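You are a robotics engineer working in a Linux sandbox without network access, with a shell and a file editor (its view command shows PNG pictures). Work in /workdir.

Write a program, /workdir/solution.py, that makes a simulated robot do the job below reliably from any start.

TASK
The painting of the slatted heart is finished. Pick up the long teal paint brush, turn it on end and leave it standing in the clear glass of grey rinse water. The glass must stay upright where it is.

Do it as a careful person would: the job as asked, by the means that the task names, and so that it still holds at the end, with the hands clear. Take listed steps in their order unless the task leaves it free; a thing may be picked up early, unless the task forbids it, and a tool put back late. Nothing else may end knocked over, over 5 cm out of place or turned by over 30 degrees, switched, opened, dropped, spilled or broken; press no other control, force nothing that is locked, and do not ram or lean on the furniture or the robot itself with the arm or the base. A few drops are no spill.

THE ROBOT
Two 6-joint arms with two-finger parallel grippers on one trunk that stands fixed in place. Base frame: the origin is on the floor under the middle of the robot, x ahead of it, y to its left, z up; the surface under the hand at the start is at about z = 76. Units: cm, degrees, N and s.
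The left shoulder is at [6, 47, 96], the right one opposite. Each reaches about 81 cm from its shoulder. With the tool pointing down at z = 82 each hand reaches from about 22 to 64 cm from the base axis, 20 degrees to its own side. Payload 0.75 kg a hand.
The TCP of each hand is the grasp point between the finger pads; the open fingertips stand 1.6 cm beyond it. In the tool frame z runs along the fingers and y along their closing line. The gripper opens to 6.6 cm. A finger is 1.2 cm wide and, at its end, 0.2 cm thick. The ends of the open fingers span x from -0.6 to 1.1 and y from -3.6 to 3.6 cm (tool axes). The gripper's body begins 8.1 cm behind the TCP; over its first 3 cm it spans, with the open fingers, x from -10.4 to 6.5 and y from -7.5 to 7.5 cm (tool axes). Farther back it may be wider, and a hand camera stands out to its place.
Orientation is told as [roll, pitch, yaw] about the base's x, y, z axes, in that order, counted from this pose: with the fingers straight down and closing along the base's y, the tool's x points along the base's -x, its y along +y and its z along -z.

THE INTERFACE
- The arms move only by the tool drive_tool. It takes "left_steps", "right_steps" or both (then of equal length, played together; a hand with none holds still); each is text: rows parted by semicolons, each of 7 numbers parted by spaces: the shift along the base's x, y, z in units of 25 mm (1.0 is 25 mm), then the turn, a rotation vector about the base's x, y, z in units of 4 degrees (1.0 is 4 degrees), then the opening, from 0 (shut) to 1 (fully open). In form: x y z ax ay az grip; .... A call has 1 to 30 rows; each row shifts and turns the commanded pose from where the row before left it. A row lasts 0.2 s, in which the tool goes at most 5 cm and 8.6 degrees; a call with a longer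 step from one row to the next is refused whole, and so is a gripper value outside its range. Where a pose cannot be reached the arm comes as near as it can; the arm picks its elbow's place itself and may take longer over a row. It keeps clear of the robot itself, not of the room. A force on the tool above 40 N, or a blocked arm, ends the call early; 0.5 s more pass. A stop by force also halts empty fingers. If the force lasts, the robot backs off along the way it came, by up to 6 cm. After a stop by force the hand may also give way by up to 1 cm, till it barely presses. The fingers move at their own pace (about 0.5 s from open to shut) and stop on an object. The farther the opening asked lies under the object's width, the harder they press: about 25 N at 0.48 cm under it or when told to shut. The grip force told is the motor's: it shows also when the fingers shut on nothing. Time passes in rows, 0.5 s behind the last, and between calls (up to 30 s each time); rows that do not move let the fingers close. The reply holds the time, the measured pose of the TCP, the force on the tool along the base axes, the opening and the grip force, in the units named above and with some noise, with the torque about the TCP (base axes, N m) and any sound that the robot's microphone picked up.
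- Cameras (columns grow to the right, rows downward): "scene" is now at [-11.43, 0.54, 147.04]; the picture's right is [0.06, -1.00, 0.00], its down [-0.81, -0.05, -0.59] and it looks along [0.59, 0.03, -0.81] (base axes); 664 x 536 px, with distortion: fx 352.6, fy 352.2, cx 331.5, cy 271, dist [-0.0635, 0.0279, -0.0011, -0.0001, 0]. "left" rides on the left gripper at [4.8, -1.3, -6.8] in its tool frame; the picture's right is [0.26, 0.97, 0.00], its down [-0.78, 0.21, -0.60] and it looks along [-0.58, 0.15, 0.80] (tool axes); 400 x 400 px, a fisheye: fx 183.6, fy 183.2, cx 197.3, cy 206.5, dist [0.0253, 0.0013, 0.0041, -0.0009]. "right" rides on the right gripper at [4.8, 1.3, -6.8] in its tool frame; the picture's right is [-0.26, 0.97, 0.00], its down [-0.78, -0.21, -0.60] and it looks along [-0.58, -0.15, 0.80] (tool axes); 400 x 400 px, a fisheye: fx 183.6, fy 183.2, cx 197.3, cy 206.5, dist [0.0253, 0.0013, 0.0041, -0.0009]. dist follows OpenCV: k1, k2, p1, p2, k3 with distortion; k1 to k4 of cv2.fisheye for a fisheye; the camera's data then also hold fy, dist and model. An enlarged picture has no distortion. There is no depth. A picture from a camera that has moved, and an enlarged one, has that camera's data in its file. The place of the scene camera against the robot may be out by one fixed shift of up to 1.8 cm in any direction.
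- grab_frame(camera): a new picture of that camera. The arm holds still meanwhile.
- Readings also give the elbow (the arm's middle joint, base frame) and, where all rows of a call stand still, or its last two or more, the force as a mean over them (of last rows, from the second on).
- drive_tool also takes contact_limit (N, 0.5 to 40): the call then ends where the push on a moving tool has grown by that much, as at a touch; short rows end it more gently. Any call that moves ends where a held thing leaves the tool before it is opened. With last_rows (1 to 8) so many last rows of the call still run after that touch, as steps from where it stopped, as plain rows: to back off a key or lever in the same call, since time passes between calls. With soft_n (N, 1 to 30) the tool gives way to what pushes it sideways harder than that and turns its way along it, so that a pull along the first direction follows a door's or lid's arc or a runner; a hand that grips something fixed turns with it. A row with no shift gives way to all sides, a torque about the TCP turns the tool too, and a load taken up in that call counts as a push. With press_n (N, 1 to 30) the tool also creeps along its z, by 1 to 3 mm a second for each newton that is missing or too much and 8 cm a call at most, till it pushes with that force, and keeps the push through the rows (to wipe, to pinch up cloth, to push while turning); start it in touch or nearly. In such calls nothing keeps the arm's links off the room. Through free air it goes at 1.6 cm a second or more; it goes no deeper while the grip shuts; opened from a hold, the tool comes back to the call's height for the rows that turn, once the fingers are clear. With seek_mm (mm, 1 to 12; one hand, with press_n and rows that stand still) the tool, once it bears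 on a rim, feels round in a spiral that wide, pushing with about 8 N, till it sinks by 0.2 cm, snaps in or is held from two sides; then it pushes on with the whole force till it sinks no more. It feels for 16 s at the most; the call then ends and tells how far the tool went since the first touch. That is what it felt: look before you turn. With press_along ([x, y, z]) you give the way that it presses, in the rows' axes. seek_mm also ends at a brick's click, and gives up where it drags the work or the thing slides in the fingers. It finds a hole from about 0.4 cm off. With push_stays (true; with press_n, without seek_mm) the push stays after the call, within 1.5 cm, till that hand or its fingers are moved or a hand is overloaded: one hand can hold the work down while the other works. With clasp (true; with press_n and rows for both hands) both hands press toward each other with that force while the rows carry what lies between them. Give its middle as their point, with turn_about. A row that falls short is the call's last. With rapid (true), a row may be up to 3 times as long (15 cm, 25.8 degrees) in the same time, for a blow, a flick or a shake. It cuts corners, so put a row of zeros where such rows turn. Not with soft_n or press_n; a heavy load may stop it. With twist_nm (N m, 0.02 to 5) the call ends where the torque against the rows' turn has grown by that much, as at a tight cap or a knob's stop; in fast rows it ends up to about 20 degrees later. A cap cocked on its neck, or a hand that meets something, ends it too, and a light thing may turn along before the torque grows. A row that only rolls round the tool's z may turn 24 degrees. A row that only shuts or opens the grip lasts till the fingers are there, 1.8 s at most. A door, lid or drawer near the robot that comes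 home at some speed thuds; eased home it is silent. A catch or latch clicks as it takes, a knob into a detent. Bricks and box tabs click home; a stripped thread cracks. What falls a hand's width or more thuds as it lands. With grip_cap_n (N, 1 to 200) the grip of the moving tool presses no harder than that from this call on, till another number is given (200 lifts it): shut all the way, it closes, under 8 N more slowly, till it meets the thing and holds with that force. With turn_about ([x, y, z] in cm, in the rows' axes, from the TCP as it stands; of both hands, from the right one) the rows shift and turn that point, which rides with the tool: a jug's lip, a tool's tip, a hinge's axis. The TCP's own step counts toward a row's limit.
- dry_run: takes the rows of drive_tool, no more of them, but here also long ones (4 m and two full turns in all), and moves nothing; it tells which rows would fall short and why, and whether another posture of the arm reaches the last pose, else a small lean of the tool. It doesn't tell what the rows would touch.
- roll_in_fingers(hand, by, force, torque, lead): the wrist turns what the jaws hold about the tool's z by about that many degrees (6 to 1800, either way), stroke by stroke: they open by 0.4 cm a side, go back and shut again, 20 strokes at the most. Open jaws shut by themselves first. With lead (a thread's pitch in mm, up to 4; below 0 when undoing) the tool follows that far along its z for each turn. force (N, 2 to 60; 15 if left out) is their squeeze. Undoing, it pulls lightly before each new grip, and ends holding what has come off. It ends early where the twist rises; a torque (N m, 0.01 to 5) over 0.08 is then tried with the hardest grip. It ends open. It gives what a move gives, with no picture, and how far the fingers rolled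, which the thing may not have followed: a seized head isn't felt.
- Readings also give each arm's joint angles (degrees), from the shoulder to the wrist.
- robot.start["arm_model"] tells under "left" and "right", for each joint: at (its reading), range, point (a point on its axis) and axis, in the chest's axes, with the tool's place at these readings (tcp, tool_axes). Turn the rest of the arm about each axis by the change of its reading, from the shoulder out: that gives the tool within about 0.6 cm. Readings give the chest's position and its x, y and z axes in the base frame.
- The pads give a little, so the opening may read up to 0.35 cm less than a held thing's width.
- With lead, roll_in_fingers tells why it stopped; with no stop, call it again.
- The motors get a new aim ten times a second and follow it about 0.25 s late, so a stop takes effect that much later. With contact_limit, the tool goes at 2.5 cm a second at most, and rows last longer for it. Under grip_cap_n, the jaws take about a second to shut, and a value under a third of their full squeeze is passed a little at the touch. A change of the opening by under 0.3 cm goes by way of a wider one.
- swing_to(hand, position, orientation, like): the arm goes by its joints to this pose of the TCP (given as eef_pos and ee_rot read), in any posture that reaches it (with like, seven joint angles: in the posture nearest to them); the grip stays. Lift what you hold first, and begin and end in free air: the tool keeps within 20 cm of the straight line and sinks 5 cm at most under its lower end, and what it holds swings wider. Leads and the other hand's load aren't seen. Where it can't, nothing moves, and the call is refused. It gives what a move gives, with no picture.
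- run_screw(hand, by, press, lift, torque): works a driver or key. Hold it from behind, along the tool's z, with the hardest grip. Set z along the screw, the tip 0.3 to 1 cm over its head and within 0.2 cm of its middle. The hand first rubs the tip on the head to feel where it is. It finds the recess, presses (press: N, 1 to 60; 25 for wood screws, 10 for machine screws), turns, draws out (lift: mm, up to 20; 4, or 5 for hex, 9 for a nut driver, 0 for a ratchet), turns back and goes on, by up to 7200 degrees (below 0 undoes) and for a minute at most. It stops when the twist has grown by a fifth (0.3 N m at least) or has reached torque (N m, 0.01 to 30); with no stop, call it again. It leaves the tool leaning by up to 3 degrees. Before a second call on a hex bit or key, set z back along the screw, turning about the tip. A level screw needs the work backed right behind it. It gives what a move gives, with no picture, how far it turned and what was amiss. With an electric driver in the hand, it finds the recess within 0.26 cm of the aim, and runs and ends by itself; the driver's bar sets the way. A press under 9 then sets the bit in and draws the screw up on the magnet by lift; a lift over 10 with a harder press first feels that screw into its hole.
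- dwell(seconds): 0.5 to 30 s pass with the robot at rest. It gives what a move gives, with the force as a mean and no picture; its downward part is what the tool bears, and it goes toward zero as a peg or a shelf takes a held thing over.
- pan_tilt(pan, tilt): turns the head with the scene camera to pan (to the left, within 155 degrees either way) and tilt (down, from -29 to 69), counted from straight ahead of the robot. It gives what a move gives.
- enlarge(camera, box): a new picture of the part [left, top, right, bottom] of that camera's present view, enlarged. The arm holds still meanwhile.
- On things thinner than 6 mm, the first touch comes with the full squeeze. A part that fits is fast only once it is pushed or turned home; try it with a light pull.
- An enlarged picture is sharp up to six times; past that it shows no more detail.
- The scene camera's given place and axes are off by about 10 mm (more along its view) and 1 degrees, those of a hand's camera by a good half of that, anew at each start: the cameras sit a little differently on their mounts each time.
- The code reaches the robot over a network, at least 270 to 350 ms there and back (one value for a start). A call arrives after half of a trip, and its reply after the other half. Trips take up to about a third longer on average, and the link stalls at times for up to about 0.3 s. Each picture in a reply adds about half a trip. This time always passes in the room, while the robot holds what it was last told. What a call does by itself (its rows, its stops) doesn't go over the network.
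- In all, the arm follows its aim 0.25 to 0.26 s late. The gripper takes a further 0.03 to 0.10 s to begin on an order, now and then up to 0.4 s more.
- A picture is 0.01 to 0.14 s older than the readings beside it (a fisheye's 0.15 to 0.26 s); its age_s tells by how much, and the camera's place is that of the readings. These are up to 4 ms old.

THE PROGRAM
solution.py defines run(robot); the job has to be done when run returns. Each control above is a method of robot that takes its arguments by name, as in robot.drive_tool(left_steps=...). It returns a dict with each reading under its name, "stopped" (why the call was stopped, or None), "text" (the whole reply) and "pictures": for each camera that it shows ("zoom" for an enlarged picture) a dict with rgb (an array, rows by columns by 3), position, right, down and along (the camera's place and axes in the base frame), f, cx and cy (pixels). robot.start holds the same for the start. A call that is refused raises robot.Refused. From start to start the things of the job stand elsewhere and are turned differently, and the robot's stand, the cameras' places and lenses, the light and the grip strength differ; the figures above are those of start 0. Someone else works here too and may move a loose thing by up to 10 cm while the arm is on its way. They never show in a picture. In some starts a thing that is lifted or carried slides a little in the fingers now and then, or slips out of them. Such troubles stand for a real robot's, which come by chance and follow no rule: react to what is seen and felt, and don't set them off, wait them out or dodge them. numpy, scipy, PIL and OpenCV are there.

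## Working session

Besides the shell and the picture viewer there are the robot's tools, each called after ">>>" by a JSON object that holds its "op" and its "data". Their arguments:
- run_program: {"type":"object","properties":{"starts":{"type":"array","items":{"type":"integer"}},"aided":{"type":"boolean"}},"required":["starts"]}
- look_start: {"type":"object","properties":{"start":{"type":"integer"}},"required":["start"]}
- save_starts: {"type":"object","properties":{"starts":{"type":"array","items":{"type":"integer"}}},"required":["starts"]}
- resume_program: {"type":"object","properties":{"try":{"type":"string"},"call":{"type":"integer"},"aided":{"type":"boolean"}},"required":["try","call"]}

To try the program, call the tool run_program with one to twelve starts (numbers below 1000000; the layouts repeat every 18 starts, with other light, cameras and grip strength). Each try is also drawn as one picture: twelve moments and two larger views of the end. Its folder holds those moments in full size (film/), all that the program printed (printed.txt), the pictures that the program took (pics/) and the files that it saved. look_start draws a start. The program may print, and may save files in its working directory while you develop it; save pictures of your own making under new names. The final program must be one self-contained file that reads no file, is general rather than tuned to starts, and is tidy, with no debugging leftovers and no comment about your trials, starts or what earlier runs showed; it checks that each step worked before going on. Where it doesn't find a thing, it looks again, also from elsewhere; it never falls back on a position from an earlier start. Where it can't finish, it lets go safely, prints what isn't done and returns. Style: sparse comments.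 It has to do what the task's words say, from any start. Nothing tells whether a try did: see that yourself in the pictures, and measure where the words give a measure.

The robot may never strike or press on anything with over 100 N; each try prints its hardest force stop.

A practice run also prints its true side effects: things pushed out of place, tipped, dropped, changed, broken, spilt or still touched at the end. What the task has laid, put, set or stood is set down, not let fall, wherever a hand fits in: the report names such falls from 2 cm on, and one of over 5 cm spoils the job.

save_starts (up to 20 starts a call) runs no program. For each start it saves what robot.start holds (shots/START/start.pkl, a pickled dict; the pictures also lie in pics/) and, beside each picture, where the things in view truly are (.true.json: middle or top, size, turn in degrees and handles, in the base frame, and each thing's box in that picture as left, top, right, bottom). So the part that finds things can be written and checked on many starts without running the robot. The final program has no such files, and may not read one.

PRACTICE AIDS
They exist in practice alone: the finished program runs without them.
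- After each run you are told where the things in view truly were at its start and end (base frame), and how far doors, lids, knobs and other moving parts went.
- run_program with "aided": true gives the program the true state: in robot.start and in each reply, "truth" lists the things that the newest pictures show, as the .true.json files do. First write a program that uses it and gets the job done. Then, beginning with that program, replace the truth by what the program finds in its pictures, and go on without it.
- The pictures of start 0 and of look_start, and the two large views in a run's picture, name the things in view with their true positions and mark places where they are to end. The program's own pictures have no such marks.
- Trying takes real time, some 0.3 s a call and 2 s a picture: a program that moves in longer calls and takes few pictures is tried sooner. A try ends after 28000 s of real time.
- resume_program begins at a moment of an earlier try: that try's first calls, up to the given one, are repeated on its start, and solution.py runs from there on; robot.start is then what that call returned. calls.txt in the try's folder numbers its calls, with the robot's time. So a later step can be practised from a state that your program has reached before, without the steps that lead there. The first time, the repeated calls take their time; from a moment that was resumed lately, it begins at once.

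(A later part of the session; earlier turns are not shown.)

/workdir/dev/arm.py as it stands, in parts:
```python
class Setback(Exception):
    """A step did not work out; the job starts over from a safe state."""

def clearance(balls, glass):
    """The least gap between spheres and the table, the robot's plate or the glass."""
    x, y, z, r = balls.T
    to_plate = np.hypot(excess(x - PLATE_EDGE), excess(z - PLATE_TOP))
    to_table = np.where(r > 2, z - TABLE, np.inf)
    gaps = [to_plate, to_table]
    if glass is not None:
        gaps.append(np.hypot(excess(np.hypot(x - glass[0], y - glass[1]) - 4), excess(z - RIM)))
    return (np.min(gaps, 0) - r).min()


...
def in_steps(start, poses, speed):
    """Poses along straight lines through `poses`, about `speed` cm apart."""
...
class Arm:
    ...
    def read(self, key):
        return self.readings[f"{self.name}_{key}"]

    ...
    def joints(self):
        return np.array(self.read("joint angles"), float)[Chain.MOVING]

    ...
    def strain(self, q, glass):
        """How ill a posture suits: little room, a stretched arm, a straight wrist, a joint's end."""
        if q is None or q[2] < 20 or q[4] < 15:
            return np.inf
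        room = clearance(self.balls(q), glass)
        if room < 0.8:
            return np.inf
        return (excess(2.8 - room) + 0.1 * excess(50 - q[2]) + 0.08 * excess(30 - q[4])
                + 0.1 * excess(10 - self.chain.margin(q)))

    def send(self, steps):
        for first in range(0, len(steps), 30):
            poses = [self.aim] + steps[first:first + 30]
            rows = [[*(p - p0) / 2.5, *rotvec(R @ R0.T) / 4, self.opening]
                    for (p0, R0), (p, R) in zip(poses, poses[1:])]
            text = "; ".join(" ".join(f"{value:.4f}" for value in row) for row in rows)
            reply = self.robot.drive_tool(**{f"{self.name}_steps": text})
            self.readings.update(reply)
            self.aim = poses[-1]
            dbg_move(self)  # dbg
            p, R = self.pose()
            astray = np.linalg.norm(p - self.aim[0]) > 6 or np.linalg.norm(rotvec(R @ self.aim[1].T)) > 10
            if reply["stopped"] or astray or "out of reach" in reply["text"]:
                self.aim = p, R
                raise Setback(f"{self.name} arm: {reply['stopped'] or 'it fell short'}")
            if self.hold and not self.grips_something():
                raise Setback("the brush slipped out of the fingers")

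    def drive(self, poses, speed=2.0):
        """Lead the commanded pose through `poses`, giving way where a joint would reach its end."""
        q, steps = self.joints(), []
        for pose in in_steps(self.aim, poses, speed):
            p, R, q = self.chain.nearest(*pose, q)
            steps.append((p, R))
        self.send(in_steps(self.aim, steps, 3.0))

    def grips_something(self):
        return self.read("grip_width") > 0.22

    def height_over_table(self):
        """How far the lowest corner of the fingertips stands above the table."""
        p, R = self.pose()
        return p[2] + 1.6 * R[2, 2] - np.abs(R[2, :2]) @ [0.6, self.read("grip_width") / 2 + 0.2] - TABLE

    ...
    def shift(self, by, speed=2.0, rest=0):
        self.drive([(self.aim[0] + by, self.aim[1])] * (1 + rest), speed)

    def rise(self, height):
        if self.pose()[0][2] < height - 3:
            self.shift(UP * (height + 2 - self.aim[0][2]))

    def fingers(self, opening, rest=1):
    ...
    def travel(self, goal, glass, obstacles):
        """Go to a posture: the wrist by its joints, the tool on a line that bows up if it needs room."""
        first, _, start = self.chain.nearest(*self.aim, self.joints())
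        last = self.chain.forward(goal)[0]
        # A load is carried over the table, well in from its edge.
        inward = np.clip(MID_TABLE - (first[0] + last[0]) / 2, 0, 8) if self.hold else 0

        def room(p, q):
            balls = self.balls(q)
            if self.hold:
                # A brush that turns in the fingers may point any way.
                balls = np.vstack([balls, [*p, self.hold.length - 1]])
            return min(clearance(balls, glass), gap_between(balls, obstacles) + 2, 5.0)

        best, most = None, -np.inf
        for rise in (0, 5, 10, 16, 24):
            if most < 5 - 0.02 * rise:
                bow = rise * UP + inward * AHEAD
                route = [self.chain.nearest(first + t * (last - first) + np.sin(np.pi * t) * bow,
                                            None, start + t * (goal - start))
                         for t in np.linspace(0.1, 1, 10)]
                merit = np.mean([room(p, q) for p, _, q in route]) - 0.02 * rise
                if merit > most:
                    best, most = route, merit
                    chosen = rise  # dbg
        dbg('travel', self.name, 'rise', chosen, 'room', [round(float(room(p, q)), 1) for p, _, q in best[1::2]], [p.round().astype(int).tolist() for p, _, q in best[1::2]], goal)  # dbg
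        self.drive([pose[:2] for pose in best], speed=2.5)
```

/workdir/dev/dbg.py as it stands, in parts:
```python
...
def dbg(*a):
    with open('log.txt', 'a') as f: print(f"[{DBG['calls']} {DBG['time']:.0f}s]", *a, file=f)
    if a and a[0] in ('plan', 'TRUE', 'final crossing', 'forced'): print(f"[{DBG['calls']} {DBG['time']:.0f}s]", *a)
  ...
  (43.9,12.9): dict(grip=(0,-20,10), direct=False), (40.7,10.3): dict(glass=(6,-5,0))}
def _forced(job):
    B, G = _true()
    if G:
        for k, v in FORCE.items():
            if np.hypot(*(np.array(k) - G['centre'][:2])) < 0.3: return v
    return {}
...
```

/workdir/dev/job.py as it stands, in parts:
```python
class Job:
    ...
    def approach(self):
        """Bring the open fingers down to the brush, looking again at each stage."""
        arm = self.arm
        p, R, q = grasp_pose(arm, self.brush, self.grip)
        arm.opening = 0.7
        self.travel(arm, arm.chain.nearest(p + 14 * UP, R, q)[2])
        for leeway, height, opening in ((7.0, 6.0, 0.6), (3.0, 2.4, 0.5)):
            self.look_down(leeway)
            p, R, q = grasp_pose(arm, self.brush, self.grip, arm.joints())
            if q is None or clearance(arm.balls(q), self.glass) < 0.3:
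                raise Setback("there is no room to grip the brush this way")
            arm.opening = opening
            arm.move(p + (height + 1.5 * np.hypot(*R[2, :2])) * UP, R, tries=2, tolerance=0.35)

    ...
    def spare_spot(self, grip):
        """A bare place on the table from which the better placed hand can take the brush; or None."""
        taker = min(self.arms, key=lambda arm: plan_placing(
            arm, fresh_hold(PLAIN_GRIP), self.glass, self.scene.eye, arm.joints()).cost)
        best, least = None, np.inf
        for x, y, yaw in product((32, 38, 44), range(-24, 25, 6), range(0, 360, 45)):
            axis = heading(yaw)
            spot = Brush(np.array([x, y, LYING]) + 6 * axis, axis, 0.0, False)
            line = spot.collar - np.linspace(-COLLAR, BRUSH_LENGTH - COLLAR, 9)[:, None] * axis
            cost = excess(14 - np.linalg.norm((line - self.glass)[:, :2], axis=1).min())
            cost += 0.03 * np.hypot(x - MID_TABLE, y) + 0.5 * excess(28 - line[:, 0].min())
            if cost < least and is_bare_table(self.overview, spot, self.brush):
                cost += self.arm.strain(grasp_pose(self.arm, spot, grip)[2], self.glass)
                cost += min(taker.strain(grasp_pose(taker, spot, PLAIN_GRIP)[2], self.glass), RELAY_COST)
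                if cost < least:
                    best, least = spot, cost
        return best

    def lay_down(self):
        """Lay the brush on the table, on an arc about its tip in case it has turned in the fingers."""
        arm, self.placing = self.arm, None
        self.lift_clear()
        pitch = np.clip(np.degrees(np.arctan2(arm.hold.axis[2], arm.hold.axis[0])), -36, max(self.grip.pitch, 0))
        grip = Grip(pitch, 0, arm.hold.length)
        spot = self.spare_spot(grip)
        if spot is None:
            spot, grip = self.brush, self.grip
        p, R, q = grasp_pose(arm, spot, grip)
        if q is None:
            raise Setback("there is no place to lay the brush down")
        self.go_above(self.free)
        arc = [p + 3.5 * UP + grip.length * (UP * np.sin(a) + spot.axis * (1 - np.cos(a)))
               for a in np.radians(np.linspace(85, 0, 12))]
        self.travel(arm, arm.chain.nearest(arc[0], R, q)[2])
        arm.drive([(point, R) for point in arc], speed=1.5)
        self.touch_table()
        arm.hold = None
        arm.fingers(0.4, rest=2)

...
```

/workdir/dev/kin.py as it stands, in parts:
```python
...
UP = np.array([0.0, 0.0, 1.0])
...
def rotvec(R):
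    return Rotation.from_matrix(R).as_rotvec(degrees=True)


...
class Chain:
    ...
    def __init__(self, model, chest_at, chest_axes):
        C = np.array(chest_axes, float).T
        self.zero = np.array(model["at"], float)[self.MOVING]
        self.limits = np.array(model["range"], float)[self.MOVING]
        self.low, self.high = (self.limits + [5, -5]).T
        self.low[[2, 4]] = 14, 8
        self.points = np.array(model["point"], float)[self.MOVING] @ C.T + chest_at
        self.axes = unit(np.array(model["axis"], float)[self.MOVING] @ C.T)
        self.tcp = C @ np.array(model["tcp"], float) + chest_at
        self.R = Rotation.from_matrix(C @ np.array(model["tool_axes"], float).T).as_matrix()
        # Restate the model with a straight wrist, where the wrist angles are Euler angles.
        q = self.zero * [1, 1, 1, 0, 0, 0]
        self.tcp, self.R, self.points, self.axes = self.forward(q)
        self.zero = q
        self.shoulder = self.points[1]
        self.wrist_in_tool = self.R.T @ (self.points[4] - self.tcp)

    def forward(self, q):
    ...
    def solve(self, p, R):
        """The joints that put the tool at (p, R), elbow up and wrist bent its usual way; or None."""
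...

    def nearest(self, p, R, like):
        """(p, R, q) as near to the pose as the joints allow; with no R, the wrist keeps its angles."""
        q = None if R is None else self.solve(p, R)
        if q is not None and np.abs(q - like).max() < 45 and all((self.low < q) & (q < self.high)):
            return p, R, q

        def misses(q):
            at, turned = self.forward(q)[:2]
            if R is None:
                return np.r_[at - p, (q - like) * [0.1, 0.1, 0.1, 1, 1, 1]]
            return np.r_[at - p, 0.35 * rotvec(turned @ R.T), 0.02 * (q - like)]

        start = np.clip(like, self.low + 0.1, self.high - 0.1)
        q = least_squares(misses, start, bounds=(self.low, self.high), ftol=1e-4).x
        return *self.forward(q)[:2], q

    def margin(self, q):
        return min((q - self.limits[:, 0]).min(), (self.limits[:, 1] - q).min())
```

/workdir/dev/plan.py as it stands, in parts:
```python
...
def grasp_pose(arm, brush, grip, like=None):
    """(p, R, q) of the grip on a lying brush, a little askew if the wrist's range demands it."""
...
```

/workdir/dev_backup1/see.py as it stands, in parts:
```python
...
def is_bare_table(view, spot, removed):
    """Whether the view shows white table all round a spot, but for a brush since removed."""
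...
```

View /workdir/runs/024_start7/film.png

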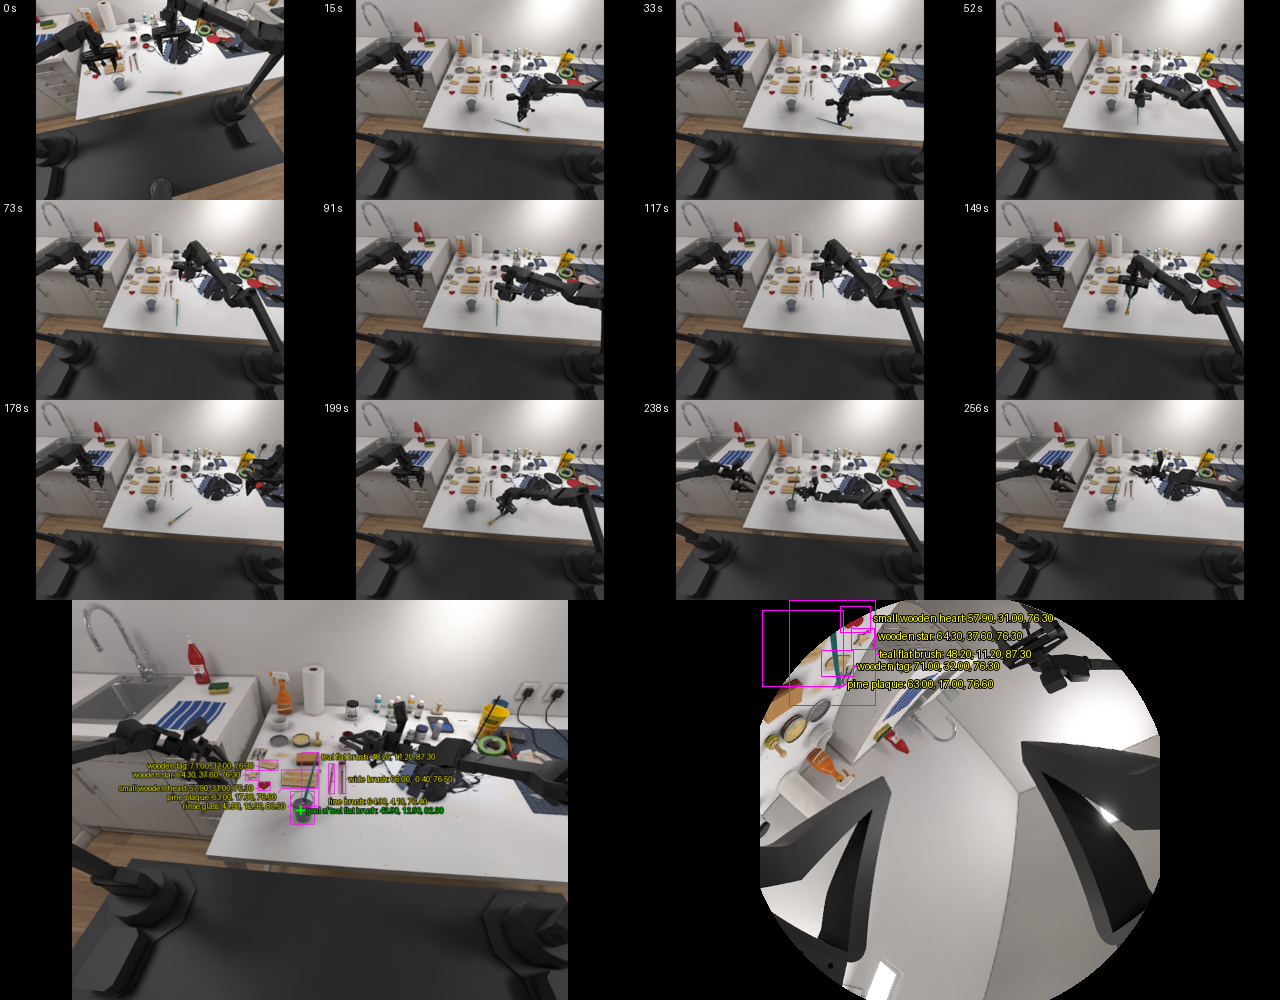

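```bash
cd /workdir && python3 - <<'E'
def sub(f,old,new):
    s=open(f).read(); assert s.count(old)==1,(f,old,s.count(old))
    open(f,'w').write(s.replace(old,new))
def between(f,a,b,new):
    s=open(f).read(); i=s.index(a); j=s.index(b,i) if b else len(s)
    open(f,'w').write(s[:i]+new+s[j:])
between('dev/kin.py','    def nearest(','    def margin(','''    def nearest(self, p, R, like, bend=0):
        """(p, R, q) as near to the pose as the joints allow; with no R, the wrist keeps its angles.

        The elbow stays bent by `bend`, since a stretched arm reads its own friction as a great force.
        """
        low, high = (self.limits + [5, -5]).T
        low[[2, 4]] = np.clip(bend, 25, 50), 8
        q = None if R is None else self.solve(p, R)
        if q is not None and np.abs(q - like).max() < 45 and all((low < q) & (q < high)):
            return p, R, q

        def misses(q):
            at, turned = self.forward(q)[:2]
            if R is None:
                return np.r_[at - p, (q - like) * [0.1, 0.1, 0.1, 1, 1, 1]]
            return np.r_[at - p, 0.35 * rotvec(turned @ R.T), 0.02 * (q - like)]

        q = least_squares(misses, np.clip(like, low + 0.1, high - 0.1), bounds=(low, high), ftol=1e-4).x
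        return *self.forward(q)[:2], q

''')
sub('dev/kin.py','''        self.low, self.high = (self.limits + [5, -5]).T
        self.low[[2, 4]] = 14, 8
''','')
sub('dev/arm.py','q[2] < 20 or','q[2] < 28 or')
between('dev/arm.py','    def drive(','    def grips_something','''    def drive(self, poses, speed=2.0, bend=0):
        """Lead the commanded pose through `poses`, giving way where a joint would reach its end."""
        q, steps = self.joints(), []
        for pose in in_steps(self.aim, poses, speed):
            p, R, q = self.chain.nearest(*pose, q, bend)
            steps.append((p, R))
        for _ in range(4):
            try:
                return self.send(in_steps(self.aim, steps, 3.0))
            except FalseAlarm:
                passed = np.argmin([len(in_steps(self.aim, [pose], 1.0)) for pose in steps])
                steps = in_steps(self.aim, steps[min(passed + 1, len(steps) - 1):], 1.0)
        raise Setback(f"{self.name} arm: it is stopped again and again")

''')
sub('dev/arm.py','''                self.aim = p, R
                raise Setback(f"{self.name} arm''','''                self.aim = p, R
                if "force" in str(reply["stopped"]) and self.joints()[2] < 55 and self.height_over_table() > 3:
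                    raise FalseAlarm(f"{self.name} arm: {reply['stopped']}")
                raise Setback(f"{self.name} arm''')
sub('dev/arm.py','''def clearance(''','''class FalseAlarm(Setback):
    """A stop by force in free air, where the joints' friction is all that an outstretched arm feels."""


def clearance(''')
sub('dev/arm.py','''        if self.pose()[0][2] < height - 3:
            self.shift(UP * (height + 2 - self.aim[0][2]))
''','''        p, R = self.aim
        if self.pose()[0][2] < height - 3:
            self.drive([(p + UP * (height + 2 - p[2]), R)], bend=self.joints()[2] - 10)
''')
sub('dev/arm.py','None, start + t * (goal - start))','None, start + t * (goal - start), min(start[2], goal[2]))')
sub('dev/job.py','arm.chain.nearest(p + 14 * UP, R, q)[2]','arm.chain.nearest(p + 14 * UP, R, q, q[2] - 5)[2]')
sub('dev/job.py','''        self.travel(arm, arm.chain.nearest(arc[0], R, q)[2])
        arm.drive([(point, R) for point in arc], speed=1.5)
''','''        self.travel(arm, arm.chain.nearest(arc[0], R, q, q[2] - 5)[2])
        arm.drive([(point, R) for point in arc], speed=1.5, bend=q[2] - 5)
''')
sub('dev/job.py','''            if cost < least and is_bare_table(self.overview, spot, self.brush):
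                cost += self.arm.strain(grasp_pose(self.arm, spot, grip)[2], self.glass)
''','''            if cost < least and is_bare_table(self.overview, spot, self.brush):
                p, R, q = grasp_pose(self.arm, spot, grip)
                if q is None:
                    continue
                high = self.arm.chain.solve(p + grip.length * (UP + axis), R)
                cost += self.arm.strain(q, self.glass) + min(0.5 * self.arm.strain(high, self.glass), 3)
''')
s=open('dev/dbg.py').read()
i=s.index('FORCE = ');j=s.index('def _forced')
open('dev/dbg.py','w').write(s[:i]+"FORCE = {(43.9,12.9): dict(grip=(0,-20,10.5), direct=False), (35.5,29.5): dict(grip=(0,0,15.5), direct=False)}\n"+s[j:])
E
python3 dev/build.py; sed -i 's/plan_grip(A,b,G,eye)/plan_grip(A,b,G,eye,[])/' /tmp/t4.py; OMP_NUM_THREADS=1 python3 /tmp/t4.py 13 | grep -v "^([0-9], 0,\|^(1[0-3], 0,"
```

```text
1180 lines
(14, 0, [52.0, -8.8], -91, (('right', Grip(pitch=-12, roll=7, length=15.5), np.True_), np.float64(4.0)), 2.9)
(14, 3, [56.5, -9.8], -103, (('right', Grip(pitch=-12, roll=13, length=13), np.True_), np.float64(6.5)), 4.4)
(14, 7, [58.0, -7.5], -89, (('right', Grip(pitch=-12, roll=20, length=13), np.True_), np.float64(9.7)), 3.6)
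(14, 8, [57.8, -3.2], -98, (('left', Grip(pitch=36, roll=13, length=20), np.True_), np.float64(6.6)), 1.5)
(14, 10, [52.0, -1.3], -76, (('left', Grip(pitch=36, roll=0, length=20), np.True_), np.float64(5.8)), 1.9)
(14, 11, [47.7, -7.1], -88, (('right', Grip(pitch=-12, roll=0, length=15.5), np.True_), np.float64(5.1)), 2.6)
(14, 12, [58.7, -10.3], -92, (('right', Grip(pitch=-12, roll=20, length=13), np.True_), np.float64(9.1)), 3.3)
(15, 0, [37.0, -10.8], 99, (('right', Grip(pitch=0, roll=0, length=15.5), np.True_), np.float64(1.3)), 1.1)
(16, 0, [36.4, -12.9], 130, (('right', Grip(pitch=0, roll=0, length=15.5), np.True_), np.float64(1.2)), 1.0)
(17, 0, [31.7, -13.2], 70, (('right', Grip(pitch=0, roll=0, length=20), np.True_), np.float64(5.3)), 3.4)
(17, 1, [38.1, -15.5], 63, (('right', Grip(pitch=0, roll=0, length=20), np.True_), np.float64(5.3)), 2.5)
(17, 3, [30.1, -7.9], 75, (('right', Grip(pitch=0, roll=0, length=20), np.True_), np.float64(5.3)), 4.7)
(17, 4, [39.5, -9.9], 80, (('right', Grip(pitch=0, roll=0, length=20), np.True_), np.float64(5.2)), 4.1)
(17, 5, [29.2, -16.0], 78, (('right', Grip(pitch=0, roll=0, length=20), np.True_), np.float64(5.7)), 3.8)
(17, 6, [29.8, -15.6], 62, (('right', Grip(pitch=0, roll=7, length=18), np.True_), np.float64(6.5)), 3.2)
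(17, 7, [27.7, -13.1], 83, (('right', Grip(pitch=0, roll=7, length=20), np.True_), np.float64(6.0)), 3.6)
(17, 8, [31.8, -7.9], 84, (('right', Grip(pitch=0, roll=0, length=20), np.True_), np.float64(5.2)), 4.7)
(17, 10, [26.2, -8.5], 70, (('left', Grip(pitch=-12, roll=0, length=13), np.True_), np.float64(6.5)), 2.3)
(17, 11, [33.6, -9.5], 83, (('right', Grip(pitch=0, roll=0, length=20), np.True_), np.float64(5.2)), 2.4)
(17, 12, [26.9, -8.4], 78, (('left', Grip(pitch=-12, roll=0, length=13), np.True_), np.float64(6.1)), 2.8)
234 4.9
```

>>> {"op": "run_program", "data": {"starts": [7,17,0,4,6,13], "aided": true}}

```text
start 7: the program ran to its end; ended at 146 s after 87 calls; force stops 0; side effects: none; picture: runs/025_start7/film.png
truly, at the start (base frame, cm): teal flat brush middle [32.0, -14.9, 76.4], turned -106.0 degrees; rinse glass middle [43.9, 12.9, 80.6], turned -98.0 degrees; pine plaque middle [63.0, 17.0, 76.6], turned -90.0 degrees; small wooden heart middle [57.9, 31.0, 76.3], turned -80.0 degrees; fine brush middle [64.9, 4.1, 76.4], turned -2.0 degrees
truly, at the end (base frame, cm): teal flat brush middle [47.7, 11.0, 86.8], turned 154.0 degrees; rinse glass middle [43.9, 12.9, 80.6], turned -98.0 degrees; small wooden heart middle [57.9, 31.0, 76.3], turned -80.0 degrees; wooden star middle [64.3, 37.6, 76.3], turned -70.0 degrees; fine brush middle [64.9, 4.1, 76.4], turned -2.0 degrees; wide brush middle [66.0, -0.4, 76.5], turned 2.0 degrees; pine plaque middle [63.0, 17.0, 76.6], turned -90.0 degrees; wooden tag middle [71.0, 32.0, 76.3], turned -102.0 degrees
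[4 8s] plan ('right', Grip(pitch=0, roll=0, length=15.5), np.True_) 0.8
[4 8s] forced (Grip(pitch=0, roll=-20, length=10.5), False)
Setback: the brush has to be laid down and gripped anew
[36 64s] plan ('right', Grip(pitch=0, roll=0, length=15.5), np.True_) 1.2
[81 136s] TRUE open centre [ 3.8 -1.9] lean 35.5 tip at -2.7 [76.9, 96.6] tilt 127 yaw 154.0 [43.9, 12.9, 80.6] 0
[85 143s] TRUE back centre [ 3.8 -1.9] lean 35.5 tip at -2.7 [76.9, 96.6] tilt 127 yaw 154.0 [43.9, 12.9, 80.6] 0
[87 143s] final crossing [ 2.42 -1.3 ] lean 35.4
The brush stands in the glass.

start 17: the program ran to its end; ended at 729 s after 351 calls; force stops 0; side effects: none; picture: runs/025_start17/film.png
truly, at the start (base frame, cm): teal flat brush middle [31.7, -13.2, 76.4], turned 70.0 degrees; rinse glass middle [35.5, 29.5, 80.6], turned 82.0 degrees
truly, at the end (base frame, cm): teal flat brush middle [37.8, 6.8, 76.4], turned 47.0 degrees; rinse glass middle [35.5, 29.5, 80.6], turned 82.0 degrees; fine brush middle [59.9, 19.0, 76.4], turned -2.0 degrees; wide brush middle [61.0, 14.6, 76.5], turned 2.0 degrees; pine plaque middle [58.0, 32.0, 76.6], turned -90.0 degrees
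[4 8s] plan ('left', Grip(pitch=-12, roll=-13, length=13), np.True_) 7.5
[4 8s] forced (Grip(pitch=0, roll=0, length=15.5), False)
Setback: the brush has to be laid down and gripped anew
[39 83s] plan ('left', Grip(pitch=0, roll=0, length=15.5), np.True_) 1.2
Setback: right arm: it fell short
[74 163s] plan ('left', Grip(pitch=0, roll=0, length=15.5), np.True_) 1.2
Setback: right arm: it fell short
[110 238s] plan ('left', Grip(pitch=0, roll=0, length=15.5), np.True_) 1.2
Setback: left arm: stopped in row 11 (left hand): the held thing left the tool; the commanded pose is now the measured one
[134 280s] plan ('left', Grip(pitch=0, roll=0, length=15.5), np.True_) 1.2
Setback: right arm: it fell short
[171 356s] plan ('left', Grip(pitch=0, roll=0, length=15.5), np.True_) 1.2
Setback: right arm: it fell short
[206 430s] plan ('left', Grip(pitch=0, roll=0, length=15.5), np.True_) 1.2
Setback: right arm: it fell short
[244 508s] plan ('left', Grip(pitch=0, roll=0, length=15.5), np.True_) 1.2
Setback: right arm: it fell short
[279 583s] plan ('left', Grip(pitch=0, roll=0, length=15.5), np.True_) 1.2
Setback: right arm: it fell short
[315 658s] plan ('left', Grip(pitch=0, roll=0, length=15.5), np.True_) 1.2
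Setback: right arm: it fell short
Not done: the brush does not stand in the glass.

start 0: the program ran to its end; ended at 94 s after 58 calls; force stops 0; side effects: none; picture: runs/025_start0/film.png
truly, at the start (base frame, cm): teal flat brush middle [50.6, -24.2, 76.4], turned 92.0 degrees; rinse glass middle [45.7, 16.6, 80.6], turned -152.0 degrees
truly, at the end (base frame, cm): teal flat brush middle [50.1, 15.1, 87.3], turned 165.0 degrees; rinse glass middle [45.7, 16.6, 80.6], turned -152.0 degrees; small wooden heart middle [62.9, 36.0, 76.3], turned -80.0 degrees; fine brush middle [69.9, 9.1, 76.4], turned -2.0 degrees; wooden star middle [69.3, 42.6, 76.3], turned -70.0 degrees; wide brush middle [71.0, 4.6, 76.5], turned 2.0 degrees; pine plaque middle [68.0, 22.0, 76.6], turned -90.0 degrees; wooden tag middle [76.0, 37.0, 76.3], turned -102.0 degrees
[4 7s] plan ('right', Grip(pitch=0, roll=0, length=15.5), np.True_) 2.3
[52 85s] TRUE open centre [ 4.4 -1.5] lean 32.5 tip at -1.8 [77.1, 97.5] tilt 86 yaw 165.0 [45.7, 16.6, 80.6] 0
[56 92s] TRUE back centre [ 4.4 -1.5] lean 32.5 tip at -1.8 [77.1, 97.5] tilt 86 yaw 165.0 [45.7, 16.6, 80.6] 0
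[58 92s] final crossing [ 2.72 -1.08] lean 36.5
The brush stands in the glass.

start 4: the program ran to its end; ended at 90 s after 58 calls; force stops 0; side effects: none; picture: runs/025_start4/film.png
truly, at the start (base frame, cm): teal flat brush middle [32.5, -10.7, 76.4], turned -75.0 degrees; rinse glass middle [32.6, 19.9, 80.6], turned -139.0 degrees; fine brush middle [59.9, 9.1, 76.4], turned -2.0 degrees; wide brush middle [61.0, 4.6, 76.5], turned 2.0 degrees
truly, at the end (base frame, cm): teal flat brush middle [37.2, 19.3, 87.3], turned 176.0 degrees; rinse glass middle [32.6, 19.9, 80.6], turned -139.0 degrees; fine brush middle [59.9, 9.1, 76.4], turned -2.0 degrees; pine plaque middle [58.0, 22.0, 76.6], turned -90.0 degrees; wide brush middle [61.0, 4.6, 76.5], turned 2.0 degrees; small wooden heart middle [52.9, 36.0, 76.3], turned -80.0 degrees; wooden star middle [59.3, 42.6, 76.3], turned -70.0 degrees
[4 8s] plan ('right', Grip(pitch=0, roll=0, length=15.5), np.True_) 0.8
[52 80s] TRUE open centre [ 4.6 -0.6] lean 32.5 tip at -1.8 [77.1, 97.5] tilt 100 yaw 176.0 [32.6, 19.9, 80.6] 0
[56 88s] TRUE back centre [ 4.6 -0.6] lean 32.5 tip at -1.8 [77.1, 97.5] tilt 100 yaw 176.0 [32.6, 19.9, 80.6] 0
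[58 88s] final crossing [ 2.8  -0.54] lean 35.2
The brush stands in the glass.

start 6: the program ran to its end; ended at 120 s after 71 calls; force stops 0; side effects: none; picture: runs/025_start6/film.png
truly, at the start (base frame, cm): teal flat brush middle [34.5, -11.9, 76.4], turned 57.0 degrees; rinse glass middle [32.5, 8.2, 80.6], turned 22.0 degrees
truly, at the end (base frame, cm): teal flat brush middle [35.6, 11.0, 86.8], turned -141.0 degrees; rinse glass middle [32.5, 8.2, 80.6], turned 22.0 degrees; fine brush middle [64.9, 4.1, 76.4], turned -2.0 degrees; wide brush middle [66.0, -0.4, 76.5], turned 2.0 degrees; pine plaque middle [63.0, 17.0, 76.6], turned -90.0 degrees; small wooden heart middle [57.9, 31.0, 76.3], turned -80.0 degrees
[4 8s] plan ('right', Grip(pitch=0, roll=0, length=15.5), np.True_) 1.4
Setback: the brush is not between the fingers
[21 38s] plan ('right', Grip(pitch=0, roll=0, length=15.5), np.True_) 1.5
[65 111s] TRUE open centre [3.1 2.8] lean 35.5 tip at -2.8 [76.9, 96.6] tilt 53 yaw -141.0 [32.5, 8.2, 80.6] 0
[69 118s] TRUE back centre [3.1 2.8] lean 35.5 tip at -2.8 [76.9, 96.6] tilt 53 yaw -141.0 [32.5, 8.2, 80.6] 0
[71 118s] final crossing [2.16 1.93] lean 37.6
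The brush stands in the glass.

start 13: the program ran to its end; ended at 85 s after 54 calls; force stops 0; side effects: none; picture: runs/025_start13/film.png
truly, at the start (base frame, cm): teal flat brush middle [33.9, -21.0, 76.4], turned 36.0 degrees; rinse glass middle [37.8, 8.9, 80.6], turned -8.0 degrees; fine brush middle [64.9, 14.0, 76.4], turned -2.0 degrees; pine plaque middle [63.0, 27.0, 76.6], turned -90.0 degrees; wide brush middle [66.0, 9.6, 76.5], turned 2.0 degrees
truly, at the end (base frame, cm): teal flat brush middle [41.9, 10.2, 86.7], turned -165.0 degrees; rinse glass middle [37.8, 8.9, 80.6], turned -8.0 degrees; small wooden heart middle [57.9, 41.0, 76.3], turned -80.0 degrees; pine plaque middle [63.0, 27.0, 76.6], turned -90.0 degrees; wide brush middle [66.0, 9.6, 76.5], turned 2.0 degrees; fine brush middle [64.9, 14.0, 76.4], turned -2.0 degrees
[4 8s] plan ('right', Grip(pitch=0, roll=0, length=15.5), np.True_) 0.7
[48 76s] TRUE open centre [4.1 1.3] lean 35.9 tip at -2.7 [76.9, 96.5] tilt 52 yaw -165.0 [37.8, 8.9, 80.6] 0
[52 83s] TRUE back centre [4.1 1.3] lean 35.9 tip at -2.7 [76.9, 96.5] tilt 52 yaw -165.0 [37.8, 8.9, 80.6] 0
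[54 83s] final crossing [2.84 0.91] lean 37.6
The brush stands in the glass.
```

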